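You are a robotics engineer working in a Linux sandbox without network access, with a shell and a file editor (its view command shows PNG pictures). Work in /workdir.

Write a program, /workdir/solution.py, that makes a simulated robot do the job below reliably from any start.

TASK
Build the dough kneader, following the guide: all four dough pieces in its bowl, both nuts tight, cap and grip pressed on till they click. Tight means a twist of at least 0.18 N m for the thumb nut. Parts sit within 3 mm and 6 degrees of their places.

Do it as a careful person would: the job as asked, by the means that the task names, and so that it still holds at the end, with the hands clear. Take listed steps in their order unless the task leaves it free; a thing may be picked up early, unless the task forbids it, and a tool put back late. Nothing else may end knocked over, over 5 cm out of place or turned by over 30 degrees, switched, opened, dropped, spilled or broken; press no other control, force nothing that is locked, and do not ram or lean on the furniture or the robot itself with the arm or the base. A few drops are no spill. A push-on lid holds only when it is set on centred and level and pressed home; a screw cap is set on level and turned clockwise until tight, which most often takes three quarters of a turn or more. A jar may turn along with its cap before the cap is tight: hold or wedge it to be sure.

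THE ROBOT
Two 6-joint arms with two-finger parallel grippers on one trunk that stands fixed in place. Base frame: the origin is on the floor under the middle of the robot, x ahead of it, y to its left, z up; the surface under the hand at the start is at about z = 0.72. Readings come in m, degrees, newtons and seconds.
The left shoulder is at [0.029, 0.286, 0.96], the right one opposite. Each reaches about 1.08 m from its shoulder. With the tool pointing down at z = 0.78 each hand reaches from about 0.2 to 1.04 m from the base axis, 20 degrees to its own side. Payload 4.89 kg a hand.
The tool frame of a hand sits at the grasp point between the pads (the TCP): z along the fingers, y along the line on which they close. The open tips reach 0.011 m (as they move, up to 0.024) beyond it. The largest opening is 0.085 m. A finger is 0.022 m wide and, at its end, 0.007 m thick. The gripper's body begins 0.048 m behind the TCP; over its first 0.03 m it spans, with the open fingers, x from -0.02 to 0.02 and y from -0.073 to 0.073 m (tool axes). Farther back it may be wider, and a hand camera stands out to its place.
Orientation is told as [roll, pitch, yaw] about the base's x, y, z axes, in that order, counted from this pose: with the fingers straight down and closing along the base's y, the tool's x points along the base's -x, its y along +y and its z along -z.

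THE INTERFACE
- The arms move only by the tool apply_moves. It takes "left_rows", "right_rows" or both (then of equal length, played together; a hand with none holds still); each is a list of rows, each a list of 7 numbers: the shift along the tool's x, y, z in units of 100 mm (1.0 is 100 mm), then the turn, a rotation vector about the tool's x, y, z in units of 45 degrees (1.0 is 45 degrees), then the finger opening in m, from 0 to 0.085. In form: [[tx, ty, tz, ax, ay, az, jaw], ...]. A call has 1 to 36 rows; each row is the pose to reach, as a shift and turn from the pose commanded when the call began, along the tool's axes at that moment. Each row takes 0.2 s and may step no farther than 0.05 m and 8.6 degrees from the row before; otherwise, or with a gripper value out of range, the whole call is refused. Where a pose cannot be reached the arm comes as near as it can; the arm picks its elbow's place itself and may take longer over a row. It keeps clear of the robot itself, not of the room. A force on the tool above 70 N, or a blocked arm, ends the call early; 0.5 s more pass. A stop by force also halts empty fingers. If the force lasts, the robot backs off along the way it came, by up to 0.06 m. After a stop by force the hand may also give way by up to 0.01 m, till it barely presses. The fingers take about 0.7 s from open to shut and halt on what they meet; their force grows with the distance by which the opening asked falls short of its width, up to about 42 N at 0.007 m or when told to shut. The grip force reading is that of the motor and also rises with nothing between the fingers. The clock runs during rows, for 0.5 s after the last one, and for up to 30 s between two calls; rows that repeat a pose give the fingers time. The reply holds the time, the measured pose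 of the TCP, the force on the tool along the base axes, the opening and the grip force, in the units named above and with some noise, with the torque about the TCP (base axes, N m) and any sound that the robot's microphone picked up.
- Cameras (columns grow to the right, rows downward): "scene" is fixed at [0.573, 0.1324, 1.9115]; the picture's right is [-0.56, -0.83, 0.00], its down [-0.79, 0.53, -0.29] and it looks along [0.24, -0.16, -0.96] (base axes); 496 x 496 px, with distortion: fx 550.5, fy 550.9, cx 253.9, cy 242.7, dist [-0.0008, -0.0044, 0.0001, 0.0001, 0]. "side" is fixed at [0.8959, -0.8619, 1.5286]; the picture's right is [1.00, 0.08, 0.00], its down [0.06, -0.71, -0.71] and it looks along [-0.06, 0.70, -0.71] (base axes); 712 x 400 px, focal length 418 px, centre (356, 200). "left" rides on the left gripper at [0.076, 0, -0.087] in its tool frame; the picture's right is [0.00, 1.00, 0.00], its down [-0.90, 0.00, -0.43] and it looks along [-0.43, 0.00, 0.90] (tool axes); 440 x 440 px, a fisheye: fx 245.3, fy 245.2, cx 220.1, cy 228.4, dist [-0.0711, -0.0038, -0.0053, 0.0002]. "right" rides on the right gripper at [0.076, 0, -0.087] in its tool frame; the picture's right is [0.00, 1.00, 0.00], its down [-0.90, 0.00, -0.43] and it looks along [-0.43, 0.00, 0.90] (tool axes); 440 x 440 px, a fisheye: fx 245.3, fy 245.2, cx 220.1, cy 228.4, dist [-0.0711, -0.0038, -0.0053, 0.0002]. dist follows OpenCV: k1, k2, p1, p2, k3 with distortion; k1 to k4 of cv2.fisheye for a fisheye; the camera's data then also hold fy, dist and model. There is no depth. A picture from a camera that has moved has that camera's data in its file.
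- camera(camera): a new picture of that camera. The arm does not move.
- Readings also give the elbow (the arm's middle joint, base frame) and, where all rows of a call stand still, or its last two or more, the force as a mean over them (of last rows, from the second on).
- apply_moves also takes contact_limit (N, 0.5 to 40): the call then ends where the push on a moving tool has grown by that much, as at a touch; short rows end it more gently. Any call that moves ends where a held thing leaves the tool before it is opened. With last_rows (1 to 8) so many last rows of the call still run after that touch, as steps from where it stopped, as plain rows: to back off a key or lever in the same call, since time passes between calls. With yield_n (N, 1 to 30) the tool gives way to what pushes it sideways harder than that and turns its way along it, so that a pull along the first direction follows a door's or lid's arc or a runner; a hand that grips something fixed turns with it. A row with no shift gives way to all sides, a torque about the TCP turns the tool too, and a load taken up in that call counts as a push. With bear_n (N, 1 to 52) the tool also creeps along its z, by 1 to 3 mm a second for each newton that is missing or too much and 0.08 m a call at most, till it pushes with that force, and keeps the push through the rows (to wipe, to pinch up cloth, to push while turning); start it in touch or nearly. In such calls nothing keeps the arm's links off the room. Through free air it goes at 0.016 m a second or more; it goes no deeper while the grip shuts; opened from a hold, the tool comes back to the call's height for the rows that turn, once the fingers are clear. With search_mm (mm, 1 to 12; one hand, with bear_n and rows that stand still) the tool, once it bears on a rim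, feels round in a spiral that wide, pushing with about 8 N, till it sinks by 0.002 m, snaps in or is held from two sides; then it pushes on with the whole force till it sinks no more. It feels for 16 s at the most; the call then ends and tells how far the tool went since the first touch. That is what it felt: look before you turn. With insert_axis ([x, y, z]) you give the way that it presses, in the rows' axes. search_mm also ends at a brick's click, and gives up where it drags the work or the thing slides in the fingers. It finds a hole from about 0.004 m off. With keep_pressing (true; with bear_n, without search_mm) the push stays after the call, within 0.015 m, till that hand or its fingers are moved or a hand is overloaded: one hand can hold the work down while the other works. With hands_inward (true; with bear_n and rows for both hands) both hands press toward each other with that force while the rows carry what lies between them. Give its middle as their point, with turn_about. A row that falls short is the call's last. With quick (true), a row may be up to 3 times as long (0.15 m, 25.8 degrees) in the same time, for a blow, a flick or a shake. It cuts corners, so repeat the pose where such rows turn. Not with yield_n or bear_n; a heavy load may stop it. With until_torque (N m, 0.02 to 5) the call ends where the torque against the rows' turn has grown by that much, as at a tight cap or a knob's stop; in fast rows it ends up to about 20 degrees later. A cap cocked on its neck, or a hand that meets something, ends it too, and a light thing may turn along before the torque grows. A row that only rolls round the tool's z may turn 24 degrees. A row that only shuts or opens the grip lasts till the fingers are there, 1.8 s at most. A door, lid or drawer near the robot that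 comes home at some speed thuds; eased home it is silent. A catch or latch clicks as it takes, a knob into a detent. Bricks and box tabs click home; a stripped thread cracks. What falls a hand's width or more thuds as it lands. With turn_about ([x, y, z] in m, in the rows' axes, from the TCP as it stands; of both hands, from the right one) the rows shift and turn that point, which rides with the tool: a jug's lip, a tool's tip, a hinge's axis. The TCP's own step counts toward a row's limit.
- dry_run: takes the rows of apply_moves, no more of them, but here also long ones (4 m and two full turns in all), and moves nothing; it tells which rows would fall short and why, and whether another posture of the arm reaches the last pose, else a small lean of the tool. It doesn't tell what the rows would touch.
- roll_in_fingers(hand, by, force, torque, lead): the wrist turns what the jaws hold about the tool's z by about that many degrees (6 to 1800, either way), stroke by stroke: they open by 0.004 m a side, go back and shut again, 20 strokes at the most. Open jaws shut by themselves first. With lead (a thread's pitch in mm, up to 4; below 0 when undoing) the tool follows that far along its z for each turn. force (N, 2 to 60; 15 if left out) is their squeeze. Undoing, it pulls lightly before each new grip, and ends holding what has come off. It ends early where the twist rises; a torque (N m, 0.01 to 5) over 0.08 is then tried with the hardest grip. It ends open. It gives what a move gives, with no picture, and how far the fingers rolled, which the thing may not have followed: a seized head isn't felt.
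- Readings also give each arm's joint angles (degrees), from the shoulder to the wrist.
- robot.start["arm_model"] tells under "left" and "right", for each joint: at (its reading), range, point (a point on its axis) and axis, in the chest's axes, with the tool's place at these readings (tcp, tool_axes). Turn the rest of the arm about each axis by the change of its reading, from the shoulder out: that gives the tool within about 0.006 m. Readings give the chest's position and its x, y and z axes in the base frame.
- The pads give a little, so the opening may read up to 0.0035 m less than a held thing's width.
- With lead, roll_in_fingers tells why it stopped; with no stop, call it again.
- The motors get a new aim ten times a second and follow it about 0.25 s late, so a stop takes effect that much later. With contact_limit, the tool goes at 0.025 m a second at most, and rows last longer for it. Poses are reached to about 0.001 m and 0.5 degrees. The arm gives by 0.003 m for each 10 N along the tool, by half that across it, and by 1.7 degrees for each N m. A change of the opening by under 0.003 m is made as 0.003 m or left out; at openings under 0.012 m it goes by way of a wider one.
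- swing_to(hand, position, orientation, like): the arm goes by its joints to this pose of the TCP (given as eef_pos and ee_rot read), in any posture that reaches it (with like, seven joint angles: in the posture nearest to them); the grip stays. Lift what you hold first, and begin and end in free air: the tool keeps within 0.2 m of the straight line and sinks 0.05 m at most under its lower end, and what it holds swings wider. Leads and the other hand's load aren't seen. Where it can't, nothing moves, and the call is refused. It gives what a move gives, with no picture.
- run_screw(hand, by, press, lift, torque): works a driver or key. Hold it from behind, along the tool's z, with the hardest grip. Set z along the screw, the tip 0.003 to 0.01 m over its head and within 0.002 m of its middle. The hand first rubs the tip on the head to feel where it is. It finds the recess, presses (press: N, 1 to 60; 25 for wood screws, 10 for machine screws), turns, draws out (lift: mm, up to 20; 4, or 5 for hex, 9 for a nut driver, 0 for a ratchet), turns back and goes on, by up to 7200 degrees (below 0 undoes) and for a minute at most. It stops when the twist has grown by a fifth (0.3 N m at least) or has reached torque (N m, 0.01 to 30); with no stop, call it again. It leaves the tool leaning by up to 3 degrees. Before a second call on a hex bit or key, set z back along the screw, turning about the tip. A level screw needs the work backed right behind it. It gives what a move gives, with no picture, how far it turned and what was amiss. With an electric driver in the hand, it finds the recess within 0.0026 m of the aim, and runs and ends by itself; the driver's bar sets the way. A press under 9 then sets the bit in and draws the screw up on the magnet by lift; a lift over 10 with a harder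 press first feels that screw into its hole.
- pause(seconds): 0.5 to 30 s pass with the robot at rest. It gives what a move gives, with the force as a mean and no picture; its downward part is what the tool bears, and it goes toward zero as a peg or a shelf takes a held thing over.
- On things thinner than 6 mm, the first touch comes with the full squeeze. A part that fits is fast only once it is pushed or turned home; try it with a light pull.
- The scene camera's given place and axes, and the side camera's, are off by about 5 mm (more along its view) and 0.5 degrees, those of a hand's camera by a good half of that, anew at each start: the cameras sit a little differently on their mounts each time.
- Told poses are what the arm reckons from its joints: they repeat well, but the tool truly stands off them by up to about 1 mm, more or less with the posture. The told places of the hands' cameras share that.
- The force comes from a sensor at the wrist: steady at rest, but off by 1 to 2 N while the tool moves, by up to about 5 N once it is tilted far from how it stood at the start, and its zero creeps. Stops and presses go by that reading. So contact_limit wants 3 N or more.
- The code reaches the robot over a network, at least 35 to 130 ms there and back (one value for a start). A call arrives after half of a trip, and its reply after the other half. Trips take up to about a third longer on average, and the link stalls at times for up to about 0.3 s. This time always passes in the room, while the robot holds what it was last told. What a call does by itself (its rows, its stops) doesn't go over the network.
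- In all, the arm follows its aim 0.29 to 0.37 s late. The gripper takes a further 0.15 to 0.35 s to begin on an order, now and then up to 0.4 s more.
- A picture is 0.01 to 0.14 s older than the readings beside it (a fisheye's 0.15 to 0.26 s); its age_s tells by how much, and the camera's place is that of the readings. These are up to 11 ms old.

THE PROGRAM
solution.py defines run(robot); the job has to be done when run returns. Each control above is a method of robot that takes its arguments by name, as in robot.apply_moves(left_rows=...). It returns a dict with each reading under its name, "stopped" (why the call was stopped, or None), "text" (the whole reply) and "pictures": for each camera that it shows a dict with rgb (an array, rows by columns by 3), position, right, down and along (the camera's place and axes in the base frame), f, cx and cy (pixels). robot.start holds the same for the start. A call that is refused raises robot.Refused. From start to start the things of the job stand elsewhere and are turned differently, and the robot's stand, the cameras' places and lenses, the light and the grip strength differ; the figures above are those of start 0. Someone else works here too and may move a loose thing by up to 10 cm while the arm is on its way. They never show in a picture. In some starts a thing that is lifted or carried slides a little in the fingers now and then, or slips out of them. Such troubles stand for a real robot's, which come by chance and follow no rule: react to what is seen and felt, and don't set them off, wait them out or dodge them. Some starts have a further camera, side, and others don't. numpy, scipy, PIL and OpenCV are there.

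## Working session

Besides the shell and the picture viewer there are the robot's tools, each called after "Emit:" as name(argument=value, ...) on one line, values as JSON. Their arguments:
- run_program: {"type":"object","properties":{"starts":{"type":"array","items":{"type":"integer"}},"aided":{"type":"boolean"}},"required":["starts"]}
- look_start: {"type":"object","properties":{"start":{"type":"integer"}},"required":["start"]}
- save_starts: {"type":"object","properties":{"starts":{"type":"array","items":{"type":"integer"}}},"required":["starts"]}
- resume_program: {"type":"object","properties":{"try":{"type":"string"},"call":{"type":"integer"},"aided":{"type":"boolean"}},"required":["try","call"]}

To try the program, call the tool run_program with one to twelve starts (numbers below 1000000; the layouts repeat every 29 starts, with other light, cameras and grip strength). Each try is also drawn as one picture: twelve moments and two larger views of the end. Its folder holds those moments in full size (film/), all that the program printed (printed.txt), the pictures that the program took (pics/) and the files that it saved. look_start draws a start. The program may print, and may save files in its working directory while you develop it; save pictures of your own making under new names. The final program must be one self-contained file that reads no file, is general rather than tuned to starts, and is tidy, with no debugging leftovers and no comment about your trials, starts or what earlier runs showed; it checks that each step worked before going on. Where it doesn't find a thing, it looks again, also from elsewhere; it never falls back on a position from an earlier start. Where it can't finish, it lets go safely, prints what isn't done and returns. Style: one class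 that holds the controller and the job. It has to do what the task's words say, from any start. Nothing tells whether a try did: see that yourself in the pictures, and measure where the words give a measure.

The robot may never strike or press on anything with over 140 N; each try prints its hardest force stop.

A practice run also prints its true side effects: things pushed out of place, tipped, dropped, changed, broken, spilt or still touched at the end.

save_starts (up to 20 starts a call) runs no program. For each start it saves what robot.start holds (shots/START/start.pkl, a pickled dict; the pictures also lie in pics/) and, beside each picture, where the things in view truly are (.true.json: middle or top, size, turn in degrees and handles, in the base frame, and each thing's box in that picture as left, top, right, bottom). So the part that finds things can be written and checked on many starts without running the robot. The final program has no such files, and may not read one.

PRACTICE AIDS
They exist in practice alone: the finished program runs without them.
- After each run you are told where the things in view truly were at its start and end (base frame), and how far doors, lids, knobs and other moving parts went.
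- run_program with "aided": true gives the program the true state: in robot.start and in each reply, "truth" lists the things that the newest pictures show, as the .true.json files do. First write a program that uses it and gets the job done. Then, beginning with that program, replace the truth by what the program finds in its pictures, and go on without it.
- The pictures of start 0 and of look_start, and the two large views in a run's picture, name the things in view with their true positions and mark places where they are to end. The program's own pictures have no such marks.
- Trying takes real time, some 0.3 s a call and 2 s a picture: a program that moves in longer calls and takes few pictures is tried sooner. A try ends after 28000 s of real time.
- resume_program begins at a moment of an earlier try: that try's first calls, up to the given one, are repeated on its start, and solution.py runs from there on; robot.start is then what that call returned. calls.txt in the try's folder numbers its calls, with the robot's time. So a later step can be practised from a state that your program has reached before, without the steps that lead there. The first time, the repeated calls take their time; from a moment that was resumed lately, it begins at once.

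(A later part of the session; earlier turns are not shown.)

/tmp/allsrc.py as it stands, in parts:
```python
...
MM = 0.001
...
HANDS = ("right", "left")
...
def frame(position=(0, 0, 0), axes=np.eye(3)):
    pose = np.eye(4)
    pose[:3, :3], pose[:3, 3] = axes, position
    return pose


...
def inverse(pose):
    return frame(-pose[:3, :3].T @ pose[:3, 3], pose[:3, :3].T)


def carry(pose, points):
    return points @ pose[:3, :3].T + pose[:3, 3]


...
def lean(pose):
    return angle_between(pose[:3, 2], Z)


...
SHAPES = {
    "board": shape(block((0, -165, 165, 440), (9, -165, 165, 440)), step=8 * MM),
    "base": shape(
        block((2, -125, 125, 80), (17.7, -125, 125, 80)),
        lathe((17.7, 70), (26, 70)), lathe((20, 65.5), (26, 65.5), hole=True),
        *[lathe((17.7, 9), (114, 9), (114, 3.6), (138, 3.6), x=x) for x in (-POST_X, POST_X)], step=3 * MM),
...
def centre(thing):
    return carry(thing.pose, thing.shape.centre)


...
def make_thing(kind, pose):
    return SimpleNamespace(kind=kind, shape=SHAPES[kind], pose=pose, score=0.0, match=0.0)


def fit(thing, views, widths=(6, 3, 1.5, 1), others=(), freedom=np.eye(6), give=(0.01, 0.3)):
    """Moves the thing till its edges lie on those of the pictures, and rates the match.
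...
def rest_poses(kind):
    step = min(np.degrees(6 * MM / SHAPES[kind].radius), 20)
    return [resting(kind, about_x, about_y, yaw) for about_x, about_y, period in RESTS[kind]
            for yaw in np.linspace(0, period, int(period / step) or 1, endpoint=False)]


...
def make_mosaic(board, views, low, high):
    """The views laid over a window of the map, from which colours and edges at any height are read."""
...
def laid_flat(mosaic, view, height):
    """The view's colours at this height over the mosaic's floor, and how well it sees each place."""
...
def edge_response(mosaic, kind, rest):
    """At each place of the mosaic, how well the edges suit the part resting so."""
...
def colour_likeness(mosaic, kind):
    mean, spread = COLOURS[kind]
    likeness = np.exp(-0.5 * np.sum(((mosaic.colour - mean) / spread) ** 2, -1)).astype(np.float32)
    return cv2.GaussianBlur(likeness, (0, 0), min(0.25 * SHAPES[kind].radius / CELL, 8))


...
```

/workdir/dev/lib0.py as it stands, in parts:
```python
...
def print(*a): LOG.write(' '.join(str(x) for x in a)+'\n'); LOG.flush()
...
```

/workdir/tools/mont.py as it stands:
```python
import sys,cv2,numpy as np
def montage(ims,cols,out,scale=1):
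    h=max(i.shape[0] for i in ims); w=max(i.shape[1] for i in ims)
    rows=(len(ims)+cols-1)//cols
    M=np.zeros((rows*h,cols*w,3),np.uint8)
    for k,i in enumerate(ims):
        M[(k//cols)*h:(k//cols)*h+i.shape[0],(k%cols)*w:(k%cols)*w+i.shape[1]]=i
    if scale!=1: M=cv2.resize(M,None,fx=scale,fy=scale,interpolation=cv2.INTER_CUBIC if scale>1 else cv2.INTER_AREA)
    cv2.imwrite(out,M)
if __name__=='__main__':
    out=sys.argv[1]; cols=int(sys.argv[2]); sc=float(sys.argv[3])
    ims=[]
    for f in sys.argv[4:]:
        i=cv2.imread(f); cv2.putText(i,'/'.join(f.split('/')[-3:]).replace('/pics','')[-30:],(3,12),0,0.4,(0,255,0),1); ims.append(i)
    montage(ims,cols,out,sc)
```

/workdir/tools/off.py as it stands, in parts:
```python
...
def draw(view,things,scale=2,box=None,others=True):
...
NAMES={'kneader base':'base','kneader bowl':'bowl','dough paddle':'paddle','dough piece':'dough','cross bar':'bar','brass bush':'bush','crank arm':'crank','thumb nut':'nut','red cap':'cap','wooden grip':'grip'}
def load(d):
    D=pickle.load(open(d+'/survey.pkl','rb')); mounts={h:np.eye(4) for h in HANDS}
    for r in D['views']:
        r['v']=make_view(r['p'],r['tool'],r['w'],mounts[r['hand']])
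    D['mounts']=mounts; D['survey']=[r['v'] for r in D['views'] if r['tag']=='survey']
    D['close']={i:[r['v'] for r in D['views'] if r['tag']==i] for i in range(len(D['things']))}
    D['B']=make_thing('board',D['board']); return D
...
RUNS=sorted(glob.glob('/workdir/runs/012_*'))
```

```bash
cd /workdir && cat src/d_find.py src/e_ctl.py; cat tools/off.py; cat /tmp/det.py; cat dev/z_survey.py
```

```text
# ---------------------------------------------------------------- finding parts

# How each part may rest (turns about its x and then its y), and after how many degrees it looks the same.
RESTS = {
    "base": [(0, 0, 180)], "bowl": [(0, 0, 0)], "dough": [(0, 0, 0)], "bar": [(0, 0, 180), (90, 0, 180)],
    "paddle": [(0, 0, 180), (96, 0, 360)],
    "crank": [(0, 0, 360), (90, 0, 360), (-90, 0, 360), (180, -16, 360), (0, -90, 360)],
    "nut": [(0, 0, 0), (180, 0, 0), (90, 0, 360), (45, 0, 360)],
    "bush": [(0, 0, 0), (180, 0, 0), (90, 0, 360), (61, 0, 360)],
    "cap": [(0, 0, 0), (180, 0, 0), (90, 0, 360)],
    "grip": [(0, 0, 0), (180, 0, 0), (86, 0, 360)],
}
# The logarithms of brightness, red to green and green to blue against the board, and how much they vary.
COLOURS = {
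    "base": ((-0.25, 0.85, 0), (0.5, 0.35, 0.2)), "bar": ((-0.25, 0.85, 0), (0.5, 0.35, 0.2)),
    "bowl": ((0, 0, 0), (0.6, 0.2, 0.2)), "paddle": ((0.05, 0.03, 0), (0.5, 0.15, 0.15)),
    "crank": ((0.2, 0, -0.05), (0.5, 0.12, 0.15)), "dough": ((0.35, 0.02, 0), (0.25, 0.1, 0.15)),
    "nut": ((-0.85, 0.02, -0.05), (0.35, 0.12, 0.15)), "bush": ((-0.4, 0.23, 0.95), (0.6, 0.15, 0.35)),
    "cap": ((-0.35, 0.95, 0), (0.4, 0.3, 0.2)), "grip": ((-0.05, 0.29, 0.36), (0.35, 0.12, 0.14)),
}
LAYER = 4 * MM


def resting(kind, about_x, about_y, yaw):
    """The part's pose at rest on a floor at z = 0, with its middle over the origin."""
    axes = turn(Z, yaw) @ turn(Y, about_y) @ turn(X, about_x)
    middle = carry(axes, SHAPES[kind].centre)
    return shift(-middle[0], -middle[1], -carry(axes, SHAPES[kind].points)[:, 2].min()) @ axes


def rest_poses(kind):
    step = min(np.degrees(6 * MM / SHAPES[kind].radius), 20)
    return [resting(kind, about_x, about_y, yaw) for about_x, about_y, period in RESTS[kind]
            for yaw in np.linspace(0, period, int(period / step) or 1, endpoint=False)]


def board_colour(board, view):
    points = carry(board.pose, lattice(*(np.linspace(-0.45, 0.45, 40) * size for size in BOARD_SIZE[:2]), [BOARD_SIZE[2]])[:, :, 0])
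    pixels = project(view, points)
    colours = sample(view.image, pixels)[in_picture(view, pixels)] + 3
    colours = colours[colours[:, 0] < 1.4 * colours[:, 2]]
    return np.median(colours, 0) if len(colours) > 20 else np.array([150, 150, 140], np.float32)


def make_mosaic(board, views, low, high):
    """The views laid over a window of the map, from which colours and edges at any height are read."""
    first, last = map_cells(np.array(low)), map_cells(np.array(high))
    window = np.s_[first[0]:last[0] + 1, first[1]:last[1] + 1]
    floor = cv2.GaussianBlur(np.minimum(ground_heights(False), BOARD_SIZE[2]), (0, 0), 4)[window]
    mosaic = SimpleNamespace(board=board, views=views, window=window, layers={},
                             floor=np.dstack([map_points()[window], floor]))
    total, weights = 0, 1e-6
    for view in views:
        colour, weight = laid_flat(mosaic, view, 12 * MM)
        total, weights = total + weight[..., None] * (colour + 3) / board_colour(board, view), weights + weight
    red, green, blue = np.moveaxis(np.log(total / weights[..., None] + 0.01), -1, 0)
    mosaic.colour = np.dstack([np.log((np.exp(red) + np.exp(green) + np.exp(blue)) / 3), red - green, green - blue])
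    return mosaic


def laid_flat(mosaic, view, height):
    """The view's colours at this height over the mosaic's floor, and how well it sees each place."""
    rows, columns = mosaic.floor.shape[:2]
    coarse = cv2.resize(mosaic.floor, (columns // 3, rows // 3), interpolation=cv2.INTER_LINEAR)
    points = carry(mosaic.board.pose, coarse + height * Z)
    pixels = project(view, points)
    weight = in_picture(view, pixels) * np.clip(unit(camera_pose(view)[:3, 3] - points)[..., 2] - 0.55, 0, 0.3)
    pixels, weight = (cv2.resize(grid.astype(np.float32), (columns, rows)) for grid in (pixels, weight))
    return sample(view.image, pixels), weight


def edge_layer(mosaic, level):
    """Edges on which the views agree at this level, as cosine and sine of twice their direction."""
    if level not in mosaic.layers:
        total, weights = 0, 0.05
        for view in mosaic.views:
            colour, weight = laid_flat(mosaic, view, level * LAYER)
            colour = cv2.log(cv2.GaussianBlur(colour, (0, 0), 0.7) + 30)
            by_x, by_y = (cv2.Sobel(colour, -1, *order, scale=1 / 8) for order in ((0, 1), (1, 0)))
            xx, yy, xy = (cv2.transform(a * b, np.ones((1, 3))) for a, b in ((by_x, by_x), (by_y, by_y), (by_x, by_y)))
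            total = total + np.stack([xx - yy, 2 * xy]) * (weight / (xx + yy + 0.06 ** 2))
            weights = weights + weight
        mosaic.layers[level] = np.pad(total / weights, ((0, 0), (80, 80), (80, 80)))
    return mosaic.layers[level]


def edge_response(mosaic, kind, rest):
    """At each place of the mosaic, how well the edges suit the part resting so."""
    model = make_thing(kind, rest)
    shown = outline(model, 3.0 * Z)
    points, spans = carry(rest, model.shape.points[shown]), model.shape.spans[shown] @ rest[:3, :3].T
    lengths = np.cumsum(np.hypot(*spans.T[:2]) * (points[:, 2] < 0.09))
    picks = np.searchsorted(lengths, (np.arange(60) + 0.5) / 60 * lengths[-1])
    rows, columns = mosaic.floor.shape[:2]
    response = np.zeros((rows, columns), np.float32)
    for point, span in zip(points[picks], spans[picks]):
        row, column = np.rint(point[:2] / CELL).astype(int) + 80
        layer = edge_layer(mosaic, round(point[2] / LAYER))[:, row:row + rows, column:column + columns]
        twice = 2 * np.arctan2(span[1], span[0])
        for channel, factor in zip(layer, (-np.cos(twice), -np.sin(twice))):
            cv2.scaleAdd(channel, factor / len(picks), response, response)
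    return response


def colour_likeness(mosaic, kind):
    mean, spread = COLOURS[kind]
    likeness = np.exp(-0.5 * np.sum(((mosaic.colour - mean) / spread) ** 2, -1)).astype(np.float32)
    return cv2.GaussianBlur(likeness, (0, 0), min(0.25 * SHAPES[kind].radius / CELL, 8))


def search(mosaic, kind, known, places=3, tries=4):
    """The likeliest finds of a kind of part apart from the known things, best first, each with its rating."""
    board = mosaic.board
    taken = make_relief(board, np.zeros(MAP_CELLS, np.float32), known).near[mosaic.window] > 0
    free = ~taken & (ground_heights()[mosaic.window] < 0.02)
    likeness = colour_likeness(mosaic, kind)
    rests = rest_poses(kind)
    responses = np.array([edge_response(mosaic, kind, rest).astype(np.float16) for rest in rests])
    rating = responses.max(0).astype(np.float32) * (0.25 + likeness) * free
    finds = []
    for _ in range(places):
        row, column = np.unravel_index(rating.argmax(), rating.shape)
        if rating[row, column] <= 0:
            break
        near = np.linalg.norm(mosaic.floor - mosaic.floor[row, column], axis=-1) < 4 * CELL
        nearby, spots = responses[:, near], mosaic.floor[near]
        guesses = [make_thing(kind, board.pose @ frame(spots[nearby[k].argmax()]) @ rests[k])
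                   for k in np.argsort(-nearby.max(1))[:tries]]
        views = sorted((view for view in mosaic.views if in_sight(guesses[0], view)),
                       key=lambda view: np.linalg.norm(camera_pose(view)[:3, 3] - centre(guesses[0])))[:5]
        if views:
            best = max((fit(guess, views, (4, 2, 1), known) for guess in guesses), key=lambda guess: guess.score)
            best.likeness = likeness[row, column]
            best.rating = best.match * (0.25 + best.likeness)
            finds.append(best)
        rating[np.linalg.norm(mosaic.floor - mosaic.floor[row, column], axis=-1) < 0.022] = 0
    return sorted(finds, key=lambda find: -find.rating)


# ---------------------------------------------------------------- the controller and the job

WIDE_OPEN = 0.085


class Setback(Exception):
    """A step went wrong in a way that calls for a new look and another try."""


class KneaderBuilder:
    def __init__(self, robot):
        self.robot = robot
        self.readings = dict(robot.start)
        self.opening = {hand: WIDE_OPEN for hand in HANDS}
        self.mounts = {hand: np.eye(4) for hand in HANDS}
        self.parked = {hand: False for hand in HANDS}
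        self.board = None
        self.ground = ground_heights()
        self.things = []
        self.held = None
        self.in_hand = np.eye(4)

    # ------------------------------------------------------------ readings and plain moves

    def call(self, control, **arguments):
        reply = getattr(self.robot, control)(**arguments)
        self.readings.update(reply)
        return reply

    def tool(self, hand):
        axes = Rotation.from_euler("xyz", self.readings[hand + "_ee_rot"], degrees=True).as_matrix()
        return frame(self.readings[hand + "_eef_pos"], axes) @ TOOL_DOWN

    def joints(self, hand):
        return np.delete(self.readings[hand + "_joint angles"], 2)

    def width(self, hand):
        return self.readings[hand + "_gripper_width"]

    def follow(self, hand, poses, **options):
        """Takes the tool through these poses. Returns the last reply."""
        for first in range(0, len(poses), 36):
            steps = inverse(self.tool(hand)) @ np.array(poses[first:first + 36])
            rows = [[*(step[:3, 3] / 0.1), *(rotation_vector(step) / 45), self.opening[hand]] for step in steps]
            reply = self.call("apply_moves", **{hand + "_rows": np.round(rows, 5).tolist()}, **options)
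            if reply["stopped"]:
                break
        return reply

    def line(self, hand, goal, step=0.03, rest=1, **options):
        start = self.tool(hand)
        way, swing = goal[:3, 3] - start[:3, 3], rotation_vector(inverse(start) @ goal)
        count = int(max(np.linalg.norm(way) / step, np.linalg.norm(swing) / 7)) + 1
        poses = [frame(k / count * way) @ start @ turn(swing, k / count) for k in range(1, count + 1)]
        return self.follow(hand, poses + [goal] * rest, **options)

    def stand(self, hand, rows, **options):
        return self.follow(hand, [self.tool(hand)] * rows, **options)

    def set_fingers(self, hand, opening):
        self.opening[hand] = float(opening)
        self.stand(hand, 3)
        return self.width(hand)

    def picture(self, hand):
        picture = self.call("camera", camera=hand)["pictures"][hand]
        return make_view(picture, self.tool(hand), self.width(hand), self.mounts[hand])

    # ------------------------------------------------------------ travel

    def relief(self, *left_out):
        things = [thing for thing in self.things if not any(thing is other for other in (self.held, *left_out))]
        return make_relief(self.board, self.ground, things)

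    def bulk(self, hand):
        """Points of the gripper and of what it holds, in the tool's frame."""
        points = hand_points(self.width(hand), self.opening[hand])
        if self.held:
            points = np.concatenate([points, carry(self.in_hand, self.held.shape.cloud[::5])])
        return points

    @staticmethod
    def raised(hand, joints, height):
        """The joints that bring the tool higher, and as much nearer to the shoulder as that takes."""
        tool = arm_pose(hand, joints)[0]
        inward = unit((arm_side(hand)[1] - tool[:3, 3]) * [1, 1, 0])
        for nearer in np.arange(0, 0.2, 0.01):
            higher = arm_joints(hand, frame(height * Z + nearer * inward) @ tool)
            if within_limits(higher):
                return higher
        return joints

    @staticmethod
    def sweep(hand, start, goal):
        """Joint angles from the start to the goal, in steps that fit a row."""
        count = int(np.abs(goal - start).max() / 8) + 1
        while True:
            path = np.linspace(start, goal, count + 1)
            poses = [arm_pose(hand, joints)[0] for joints in path]
            steps = [inverse(a) @ b for a, b in zip(poses, poses[1:])]
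            excess = max(max(np.linalg.norm(s[:3, 3]) / 0.045, np.linalg.norm(rotation_vector(s)) / 8) for s in steps)
            if excess <= 1:
                return list(path[1:])
            count = int(count * excess) + 1

    def travel(self, hand, goal):
        """Takes the tool to a pose in free air, over whatever stands in the way."""
        other = HANDS[hand == "right"]
        if not self.parked[other]:
            self.park(other)
        self.parked[hand] = False
        relief, points = self.relief(), self.bulk(hand)
        start, end = self.joints(hand), arm_joints(hand, goal)
        routes = []
        for height in np.arange(0, 0.25, 0.03):
            up, over = self.raised(hand, start, height), self.raised(hand, end, height)
            across = self.sweep(hand, up, over)
            path = self.sweep(hand, start, up) + across + self.sweep(hand, over, end) if height else across
            routes.append((min(arm_clearance(hand, q, points, relief, relief.far) for q in [up] + across), path))
            if routes[-1][0] > -MM:
                break
        poses = [arm_pose(hand, joints)[0] for joints in max(routes, key=lambda route: route[0])[1]]
        for first in range(0, len(poses), 18):
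            rest = [goal] * 2 if first + 18 >= len(poses) else []
            self.expect_free(self.follow(hand, poses[first:first + 18] + rest))

    @staticmethod
    def expect_free(reply):
        if reply["stopped"]:
            raise Setback(reply["stopped"])

    def park(self, hand):
        other = HANDS[hand == "right"]
        was_parked, self.parked[other] = self.parked[other], True
        self.opening[hand] = WIDE_OPEN
        try:
            self.travel(hand, shift(0.45, -0.52 * arm_side(hand)[0], 1.05) @ TOOL_DOWN)
        finally:
            self.parked[other] = was_parked
        self.parked[hand] = True

    # ------------------------------------------------------------ looking

    @staticmethod
    def nearer_hand(point):
        return min(HANDS, key=lambda hand: np.linalg.norm((point - arm_side(hand)[1])[:2]))

    def viewpoints(self, hand, target, distance, relief, slants):
        """Free tool poses whose camera sees the target: (azimuth, line of sight, pose, joints)."""
        found, points = [], self.bulk(hand)
        aim = CAMERA_PITCH - 6
        sight = carry(turn(Y, -aim), Z)
        for azimuth, slant in itertools.product(range(-180, 180, 15), slants):
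            tool = frame(target) @ turn(Z, azimuth) @ turn(Y, aim - slant) @ TOOL_DOWN @ frame(-distance * sight - CAMERA_PLACE)
            joints = arm_joints(hand, tool)
            if within_limits(joints) and arm_clearance(hand, joints, points, relief, relief.far) > 0:
                found.append(SimpleNamespace(azimuth=azimuth, sight=tool[:3, :3] @ sight, tool=tool, joints=joints))
        return found

    def close_views(self, hand, thing, count=3):
        """Pictures of a thing from near by, and from as different sides as the arm can reach."""
        target, relief, rest = centre(thing), self.relief(), self.relief(thing)
        choices = []
        for farther in (0, 0.04, 0.08, 0.14):
            distance = 0.15 + 1.1 * thing.shape.radius + farther
            for choice in self.viewpoints(hand, target, distance, relief, (15, 30, 45)):
                ray = target - np.arange(0.02, distance, 0.004)[:, None] * choice.sight
                choice.flaw = 200 * farther + 100 * (headroom(rest, rest.near, ray) < 0)
                choice.flaw += 0.04 * np.abs(choice.joints - self.joints(hand)).max()
                choices.append(choice)
            if len(choices) > 40:
                break
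        if not choices:
            raise Setback("no place to look from")
        chosen = [min(choices, key=lambda choice: choice.flaw + abs(angle_between(choice.sight, -Z) - 40) / 3)]
        while len(chosen) < count:
            chosen.append(max(choices, key=lambda choice: min(
                55, *(angle_between(choice.sight, other.sight) for other in chosen)) - choice.flaw))
        chosen.sort(key=lambda choice: choice.joints[5])
        if abs(chosen[-1].joints[5] - self.joints(hand)[5]) < abs(chosen[0].joints[5] - self.joints(hand)[5]):
            chosen.reverse()
        views = []
        for choice in chosen:
            self.travel(hand, choice.tool)
            views.append(self.picture(hand))
        return views

    def survey_views(self, twist):
        """Pictures of the whole work area from above, each place from two sides."""
        views = []
        facing = heading(self.board.pose[:3, 0]) + twist
        stops = []
        for column, y in enumerate(np.linspace(0.42, -0.42, 5)):
            side = 1 if column % 2 else -1
            for x, azimuth in ((0.08, 45 * side), (0.08, -45 * side), (-0.18, -90 * side), (-0.18, 120 * side))[::side]:
                stops.append((carry(self.board.pose, np.array([x, y, 0])), facing + azimuth))
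        for hand in HANDS[::-1]:
            relief = self.relief()
            for target, azimuth in stops:
                if self.nearer_hand(target) == hand:
                    self.opening[hand] = WIDE_OPEN
                    choices = self.viewpoints(hand, target, 0.31, relief, (15, 25, 35, 45))
                    if choices:
                        best = max(choices, key=lambda c: np.cos(np.radians(c.azimuth - azimuth)) - 1.5 * c.sight[2])
                        self.travel(hand, best.tool)
                        views.append(self.picture(hand))
        return views

    def find_work_area(self):
        views = [make_view(picture, self.tool(name), self.width(name)) if name in HANDS else make_view(picture)
                 for name, picture in self.readings["pictures"].items()]
        self.board = find_board(views)
import sys,pickle,json,glob,time,numpy as np,cv2
sys.path.insert(0,'/workdir/tools')
from mont import montage
src=''.join(open(f'/workdir/src/{n}.py').read() for n in sorted(f[13:-3] for f in glob.glob('/workdir/src/[a-d]_*.py')))
open('/tmp/allsrc.py','w').write(src); sys.path.insert(0,'/tmp')
from allsrc import *
def tool_of(r,h): return frame(r[h+'_eef_pos'],Rotation.from_euler('xyz',r[h+'_ee_rot'],degrees=True).as_matrix())@TOOL_DOWN
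def draw(view,things,scale=2,box=None,others=True):
    im=cv2.resize(view.image.clip(0,255).astype(np.uint8)[:,:,::-1],None,fx=scale,fy=scale,interpolation=cv2.INTER_CUBIC)
    for t in things:
        sh=outline(t,camera_pose(view)[:3,3],[o for o in things if o is not t and o.kind!='board'] if others else ())
        if len(sh)==0: continue
        px=project(view,carry(t.pose,t.shape.points[sh])); px=px[in_picture(view,px)]
        for p in (px+.5)*scale-.5: 
            im[int(round(p[1])),int(round(p[0]))]=(0,255,0)
            if scale<=2: im[int(round(p[1]))+1,int(round(p[0]))]=(0,255,0)
    if box is not None:
        c=(project(view,box[0])*scale).astype(int); r=box[1]
        im=cv2.copyMakeBorder(im,r,r,r,r,0); c=np.clip(c,0,440*scale); im=im[c[1]:c[1]+2*r,c[0]:c[0]+2*r]
    return im
NAMES={'kneader base':'base','kneader bowl':'bowl','dough paddle':'paddle','dough piece':'dough','cross bar':'bar','brass bush':'bush','crank arm':'crank','thumb nut':'nut','red cap':'cap','wooden grip':'grip'}
def load(d):
    D=pickle.load(open(d+'/survey.pkl','rb')); mounts={h:np.eye(4) for h in HANDS}
    for r in D['views']:
        r['v']=make_view(r['p'],r['tool'],r['w'],mounts[r['hand']])
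    D['mounts']=mounts; D['survey']=[r['v'] for r in D['views'] if r['tag']=='survey']
    D['close']={i:[r['v'] for r in D['views'] if r['tag']==i] for i in range(len(D['things']))}
    D['B']=make_thing('board',D['board']); return D
def mstr(m): return ' '.join(f'{x:5.1f}' for x in m[:3,3]*1e3)+' |'+' '.join(f'{x:5.2f}' for x in rotation_vector(m))
RUNS=sorted(glob.glob('/workdir/runs/012_*'))
import sys; sys.path.insert(0,'/workdir/tools')
from off import *
cv2.setNumThreads(1)
for d in RUNS[int(sys.argv[1])::2]:
    D=load(d); b=D['B']; V=D['survey']; b.pose,m=pickle.load(open('/tmp/cal_'+d[-2:]+'.pkl','rb'))
    for h in HANDS: D['mounts'][h][:]=m[h]
    t0=time.time(); M=make_mosaic(b,V,(-0.36,-0.58),(0.25,0.58)); known=[]; out=[]
    for k,n in (('base',1),('bowl',1),('bar',1),('paddle',1),('dough',4),('crank',1),('nut',2),('bush',1),('cap',1),('grip',1)):
        F=search(M,k,known,n+2); known+=F[:n]; s=k
        for i,f in enumerate(F[:n+1]):
            e,t=min(((np.linalg.norm(centre(f)-t['centre']),t) for t in D['things'] if NAMES[t['name']]==k),key=lambda a:a[0])
            if i==0 or i>=n-1 or e>0.004: s+=f' {"|" if i==n else ""}{f.match:.2f},{f.likeness:.1f}'+(f'[e{e*1e3:.0f} {lean(f.pose):.0f}/{t["tilt"]}]' if i<n and (e>0.003 or (abs(lean(f.pose)-t['tilt'])>10 and k!='dough')) else '')
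        out.append(s)
    pickle.dump([(t.kind,t.pose) for t in known],open('/tmp/det_'+d[-2:]+'.pkl','wb'))
    print(d[-2:],'; '.join(out),round(time.time()-t0),flush=True)

import pickle,time
NAMES={'kneader base':'base','kneader bowl':'bowl','dough paddle':'paddle','dough piece':'dough','cross bar':'bar','brass bush':'bush','crank arm':'crank','thumb nut':'nut','red cap':'cap','wooden grip':'grip'}
def run(robot):
    b=KneaderBuilder(robot); REC=[]; t0=time.time(); tag=['survey']
    def picture(hand):
        r=b.call('camera',camera=hand); p=r['pictures'][hand]
        REC.append(dict(p=p,tool=b.tool(hand),w=b.width(hand),hand=hand,truth=r.get('truth'),tag=tag[0]))
    b.picture=picture
    b.find_work_area(); g=b.ground; b.ground=np.maximum(b.ground,0.15)
    b.survey_views(0)
    T=[]
    for r in REC:
        for t in r['truth']:
            if t['name'] in NAMES and not any(u['name']==t['name'] and np.linalg.norm(np.subtract(u['centre'],t['centre']))<0.02 for u in T): T.append(t)
    for t in T:
        k=NAMES[t['name']]; b.things.append(make_thing(k,frame(t['centre'])@turn(Z,t['yaw'])@frame(-SHAPES[k].centre)))
    b.ground=g; x,y=np.moveaxis(map_points(),-1,0); b.ground[(y<-0.48)&(x>-0.12)]=0.12
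    nd=0
    for i,t in sorted(enumerate(b.things),key=lambda a:-carry(inverse(b.board.pose),a[1].pose[:3,3])[1]):
        if t.kind=='dough':
            nd+=1
            if nd>1: continue
        tag[0]=i
        try: b.close_views(b.nearer_hand(centre(t)),t)
        except Setback as e: print(t.kind,e)
    pickle.dump(dict(views=REC,board=b.board.pose,start=dict(robot.start),things=T),open('survey.pkl','wb'))
```

```bash
cd /workdir && cat > /tmp/t1.py <<'E'
import sys; sys.path.insert(0,'/workdir/tools')
from off import *
ims=[]
for s in ('34','44'):
    d=f'runs/012_start{s}'; D=load(d); b=D['B']; V=D['survey']; b.pose,m=pickle.load(open('/tmp/cal_'+d[-2:]+'.pkl','rb'))
    for h in HANDS: D['mounts'][h][:]=m[h]
    M=make_mosaic(b,V,(-0.36,-0.58),(0.25,0.58))
    for t in D['things']:
        print(s,t['name'],np.round(carry(inverse(b.pose),np.array(t['centre'])),3),t['tilt'],t['yaw'],t.get('size'))
    tot,w=0,1e-6
    for v in V:
        c,wt=laid_flat(M,v,12*MM); tot=tot+wt[...,None]*c; w=w+wt
    im=(tot/w[...,None]).clip(0,255).astype(np.uint8)[::-1,::-1,::-1]
    ims.append(cv2.resize(im,None,fx=2,fy=2,interpolation=cv2.INTER_CUBIC))
cv2.imwrite('v/m.png',np.vstack(ims))
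E
python3 /tmp/t1.py
```

```text
34 kneader base [-0.008  0.028  0.078] 0 -176.0 [0.25, 0.16, 0.138]
34 kneader bowl [0.059 0.255 0.049] 0 -90.0 [0.168, 0.168, 0.08]
34 dough paddle [ 0.094 -0.225  0.077] 0 -90.0 [0.12, 0.032, 0.136]
34 dough piece [-0.052  0.384  0.025] 0 -63.0 [0.04, 0.04, 0.032]
34 dough piece [-0.177  0.41   0.02 ] 34 -67.0 [0.04, 0.04, 0.032]
34 dough piece [-0.099  0.228  0.025] 0 -101.0 [0.04, 0.04, 0.032]
34 dough piece [-0.226  0.08   0.016] 0 37.0 [0.04, 0.04, 0.032]
34 cross bar [-0.001 -0.29   0.015] 0 -90.0 [0.244, 0.04, 0.012]
34 brass bush [-0.186 -0.314  0.014] 60 25.0 [0.034, 0.032, 0.021]
34 crank arm [-0.154 -0.143  0.027] 0 44.0 [0.089, 0.026, 0.036]
34 thumb nut [ 0.166 -0.445  0.013] 50 50.0 [0.029, 0.029, 0.018]
34 thumb nut [ 0.095 -0.456  0.013] 90 173.0 [0.029, 0.029, 0.018]
34 red cap [-0.09  -0.362  0.016] 0 -110.0 [0.022, 0.022, 0.015]
34 wooden grip [0.083 0.38  0.021] 86 -8.0 [0.027, 0.027, 0.043]
44 kneader base [-0.104 -0.034  0.077] 1 -176.0 [0.25, 0.16, 0.138]
44 kneader bowl [0.06  0.254 0.049] 0 -90.0 [0.168, 0.168, 0.08]
44 dough paddle [ 0.094 -0.226  0.077] 0 -90.0 [0.12, 0.032, 0.136]
44 dough piece [-0.067  0.365  0.025] 0 132.0 [0.04, 0.04, 0.032]
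44 dough piece [-0.202  0.335  0.017] 116 -45.0 [0.04, 0.04, 0.032]
44 dough piece [-0.067  0.247  0.025] 0 -103.0 [0.04, 0.04, 0.032]
44 dough piece [-0.147  0.171  0.025] 0 -169.0 [0.04, 0.04, 0.032]
44 cross bar [ 0.015 -0.282  0.015] 0 -91.0 [0.244, 0.04, 0.012]
44 brass bush [-0.136 -0.324  0.019] 0 95.0 [0.034, 0.032, 0.021]
44 crank arm [-0.139 -0.203  0.027] 0 73.0 [0.089, 0.026, 0.036]
44 thumb nut [ 0.172 -0.415  0.013] 48 -175.0 [0.029, 0.029, 0.018]
44 thumb nut [ 0.11  -0.417  0.018] 0 -14.0 [0.029, 0.029, 0.018]
44 red cap [-0.139 -0.489  0.007] 0 -54.0 [0.022, 0.022, 0.015]
44 wooden grip [-0.142  0.431  0.021] 85 171.0 [0.027, 0.027, 0.043]
```

View /workdir/v/m.png

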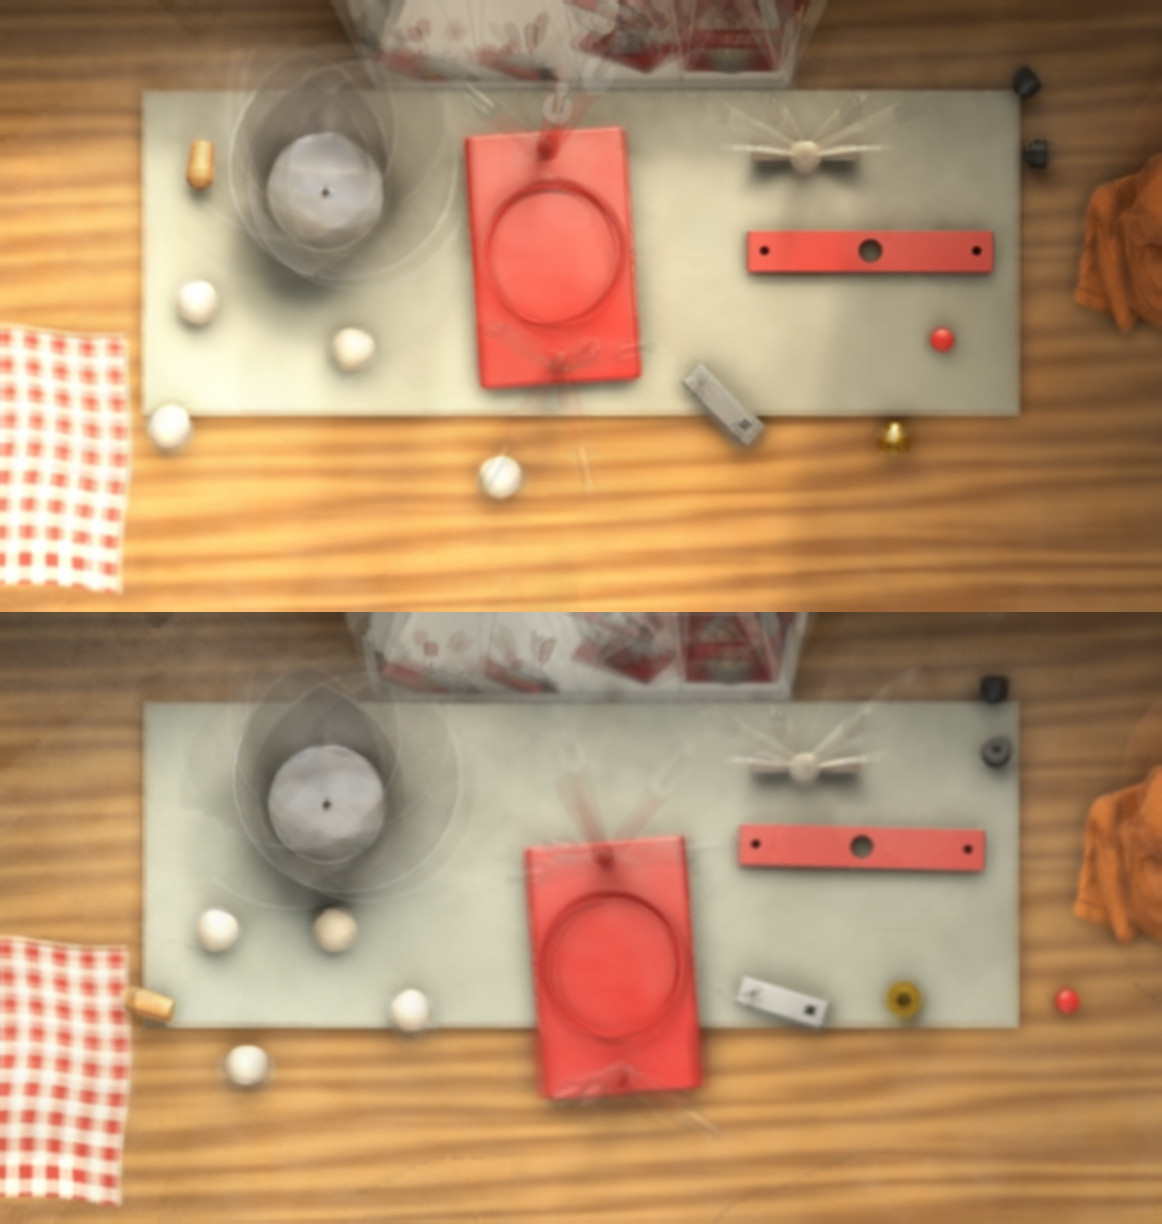

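```bash
cd /workdir && cat > /tmp/t1.py <<'E'
import sys; sys.path.insert(0,'/workdir/tools')
from off import *
ims=[]
for s in ('34','44'):
    d=f'runs/012_start{s}'; D=load(d); b=D['B']; V=D['survey']; b.pose,m=pickle.load(open('/tmp/cal_'+d[-2:]+'.pkl','rb'))
    for h in HANDS: D['mounts'][h][:]=m[h]
    M=make_mosaic(b,V,(-0.36,-0.58),(0.25,0.58))
    for k in ('nut','grip'):
        L=colour_likeness(M,k); R=np.array([edge_response(M,k,r) for r in rest_poses(k)]).max(0)
        for t in D['things']:
            if NAMES[t['name']]!=k: continue
            c=carry(inverse(b.pose),np.array(t['centre'])); near=np.linalg.norm(M.floor[...,:2]-c[:2],axis=-1)<0.005
            print(s,k,'R',R[near].max(),'L',L[near].max(),'col',M.colour[near].mean(0).round(2),'max',(R*(L+.25)).max(),(R*(L+.25))[near].max())
        ims.append(np.hstack([R[::-1,::-1]*255,L[::-1,::-1]*255]).clip(0,255).astype(np.uint8))
cv2.imwrite('v/m.png',np.vstack(ims))
E
python3 /tmp/t1.py
```

```text
34 nut R 0.39102533 L 0.49884996 col [-1.1   0.   -0.11] max 0.4870177 0.27879196
34 nut R 0.40494496 L 0.59334016 col [-1.23  0.01 -0.1 ] max 0.4870177 0.34150633
34 grip R 0.50417167 L 0.41454417 col [0.09 0.07 0.21] max 0.3712288 0.2832257
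44 nut R 0.56067306 L 0.4921703 col [-1.23  0.02 -0.1 ] max 0.52908766 0.37223595
44 nut R 0.45923054 L 0.90518874 col [-0.82  0.02 -0.04] max 0.52908766 0.52908766
44 grip R 0.3616592 L 0.6092376 col [0.09 0.2  0.29] max 0.356293 0.27246302
```

View /workdir/v/m.png

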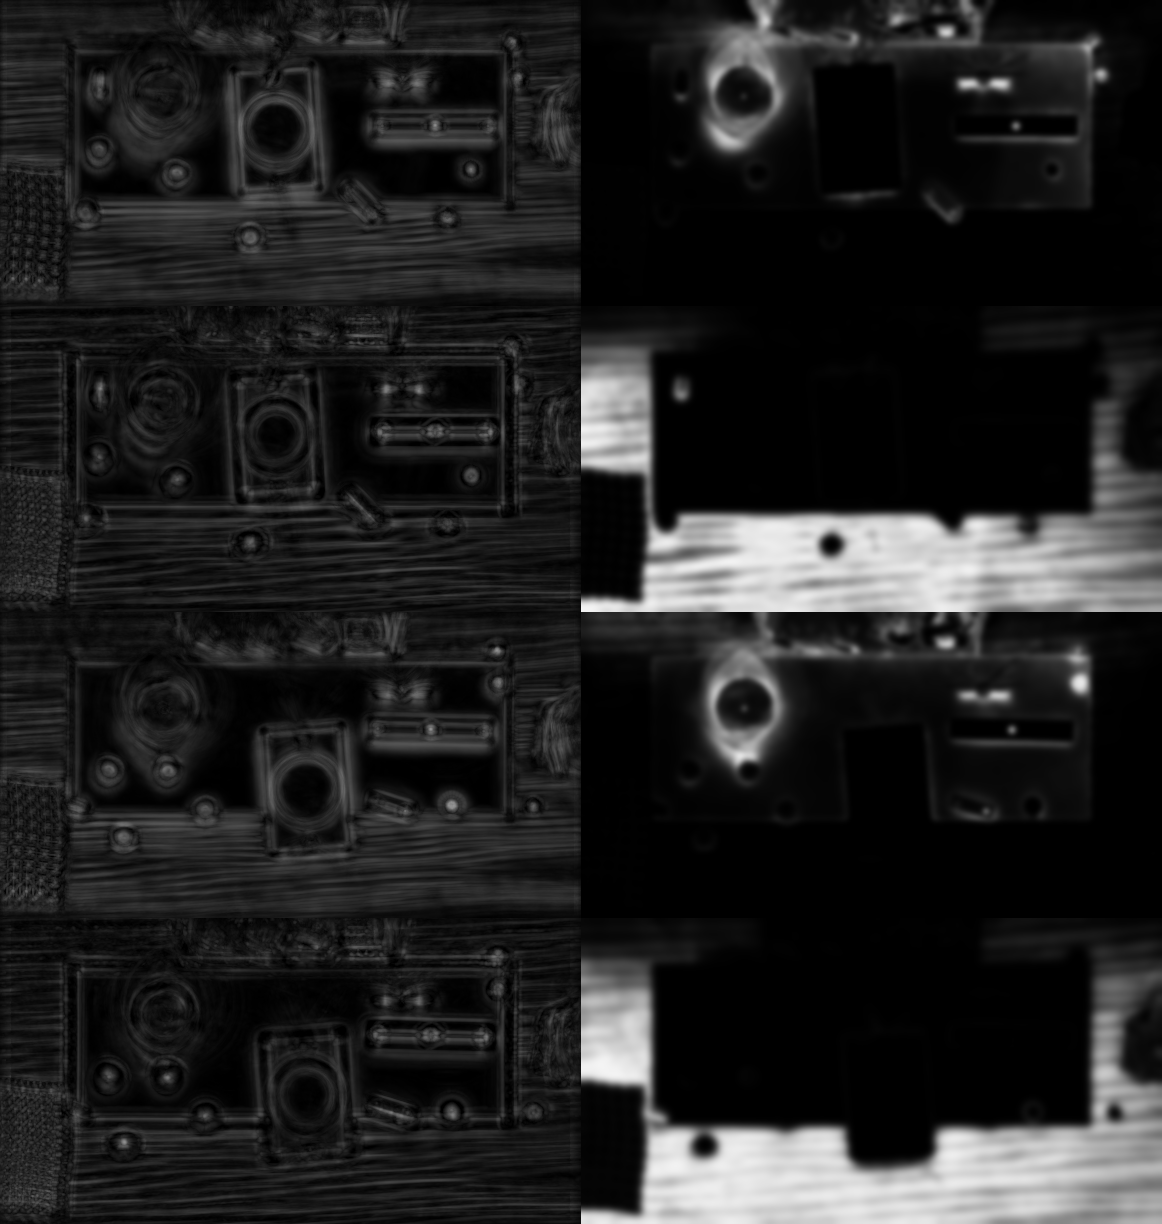

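```bash
cd /workdir && cat > /tmp/t2.py <<'E'
import sys; sys.path.insert(0,'/workdir/tools')
from off import *
cv2.setNumThreads(1)
kind=sys.argv[1]; ims=[]
for d in [r for r in RUNS if r[-2:] in sys.argv[2].split(',')]:
    D=load(d); b=D['B']; b.pose,m=pickle.load(open('/tmp/cal_'+d[-2:]+'.pkl','rb'))
    for h in HANDS: D['mounts'][h][:]=m[h]
    for i,t in enumerate(D['things']):
        if NAMES[t['name']]!=kind or not D['close'][i]: continue
        V=D['close'][i]; t0=time.time(); G=[]
        for r in rest_poses(kind):
            g=make_thing(kind,frame(np.array(t['centre'])-carry(r,SHAPES[kind].centre))@r); G.append(fit(g,V,(6,3)))
        G=sorted(G,key=lambda g:-g.match)[:8]; G=sorted([fit(g,V,(2,1)) for g in G],key=lambda g:-g.match)
        print(d[-2:],t['tilt'],[(round(g.match,2),round(g.score),round(lean(g.pose))) for g in G],round(time.time()-t0,1))
        row=[]
        for v in V: row+= [draw(v,[],4,(centre(G[0]),130)),draw(v,G[:1],4,(centre(G[0]),130))]
        ims.append(np.hstack(row))
cv2.imwrite(f'v/m_{kind}.png',np.vstack(ims))
E
export OMP_NUM_THREADS=1 OPENBLAS_NUM_THREADS=1; python3 /tmp/t2.py nut 34,44,29 & python3 /tmp/t2.py cap 34,44,43,55,30; wait
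```

```text
30 0 [(np.float64(0.64), 89, 1), (np.float64(0.56), 120, 179), (np.float64(0.48), 58, 68), (np.float64(0.46), 52, 71), (np.float64(0.45), 50, 73), (np.float64(0.41), 39, 78), (np.float64(0.39), 37, 78), (np.float64(0.39), 36, 77)] 0.5
34 0 [(np.float64(0.7), 151, 2), (np.float64(0.59), 191, 180), (np.float64(0.43), 68, 76), (np.float64(0.43), 69, 75), (np.float64(0.43), 68, 93), (np.float64(0.41), 64, 81), (np.float64(0.39), 52, 78), (np.float64(0.36), 40, 84)] 0.5
43 180 [(np.float64(0.64), 201, 179), (np.float64(0.63), 114, 2), (np.float64(0.35), 41, 81), (np.float64(0.35), 35, 81), (np.float64(0.33), 29, 79), (np.float64(0.33), 27, 87), (np.float64(0.33), 27, 93), (np.float64(0.31), 20, 96)] 0.5
44 0 [(np.float64(0.61), 91, 1), (np.float64(0.53), 123, 180), (np.float64(0.44), 53, 75), (np.float64(0.43), 51, 74), (np.float64(0.4), 47, 82), (np.float64(0.4), 43, 75), (np.float64(0.4), 41, 79), (np.float64(0.37), 34, 77)] 0.5
55 180 [(np.float64(0.68), 166, 179), (np.float64(0.65), 91, 2), (np.float64(0.53), 63, 81), (np.float64(0.5), 55, 81), (np.float64(0.49), 55, 78), (np.float64(0.49), 53, 84), (np.float64(0.48), 53, 77), (np.float64(0.44), 44, 87)] 0.5
29 0 [(np.float64(0.72), 263, 1), (np.float64(0.42), 99, 58), (np.float64(0.41), 95, 57), (np.float64(0.4), 88, 57), (np.float64(0.4), 87, 54), (np.float64(0.38), 75, 56), (np.float64(0.35), 56, 49), (np.float64(0.34), 51, 45)] 1.3
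29 0 [(np.float64(0.74), 250, 1), (np.float64(0.45), 105, 52), (np.float64(0.45), 105, 56), (np.float64(0.44), 101, 52), (np.float64(0.44), 99, 52), (np.float64(0.43), 95, 51), (np.float64(0.41), 87, 52), (np.float64(0.41), 80, 49)] 1.3
34 50 [(np.float64(0.52), 125, 48), (np.float64(0.5), 118, 50), (np.float64(0.5), 115, 50), (np.float64(0.49), 136, 51), (np.float64(0.49), 135, 50), (np.float64(0.24), -7, 12), (np.float64(0.23), -13, 50), (np.float64(0.22), -19, 113)] 1.3
34 90 [(np.float64(0.55), 196, 90), (np.float64(0.55), 197, 90), (np.float64(0.55), 197, 90), (np.float64(0.41), 84, 80), (np.float64(0.38), 87, 89), (np.float64(0.35), 53, 80), (np.float64(0.32), 39, 88), (np.float64(0.3), 29, 52)] 1.4
44 48 [(np.float64(0.47), 126, 48), (np.float64(0.47), 126, 48), (np.float64(0.47), 125, 48), (np.float64(0.47), 124, 48), (np.float64(0.41), 84, 47), (np.float64(0.27), 14, 45), (np.float64(0.26), 4, 44), (np.float64(0.23), -12, 6)] 1.3
44 0 [(np.float64(0.61), 214, 2), (np.float64(0.42), 106, 56), (np.float64(0.42), 103, 55), (np.float64(0.38), 75, 43), (np.float64(0.37), 74, 44), (np.float64(0.36), 69, 49), (np.float64(0.36), 64, 42), (np.float64(0.36), 65, 43)] 1.3
```

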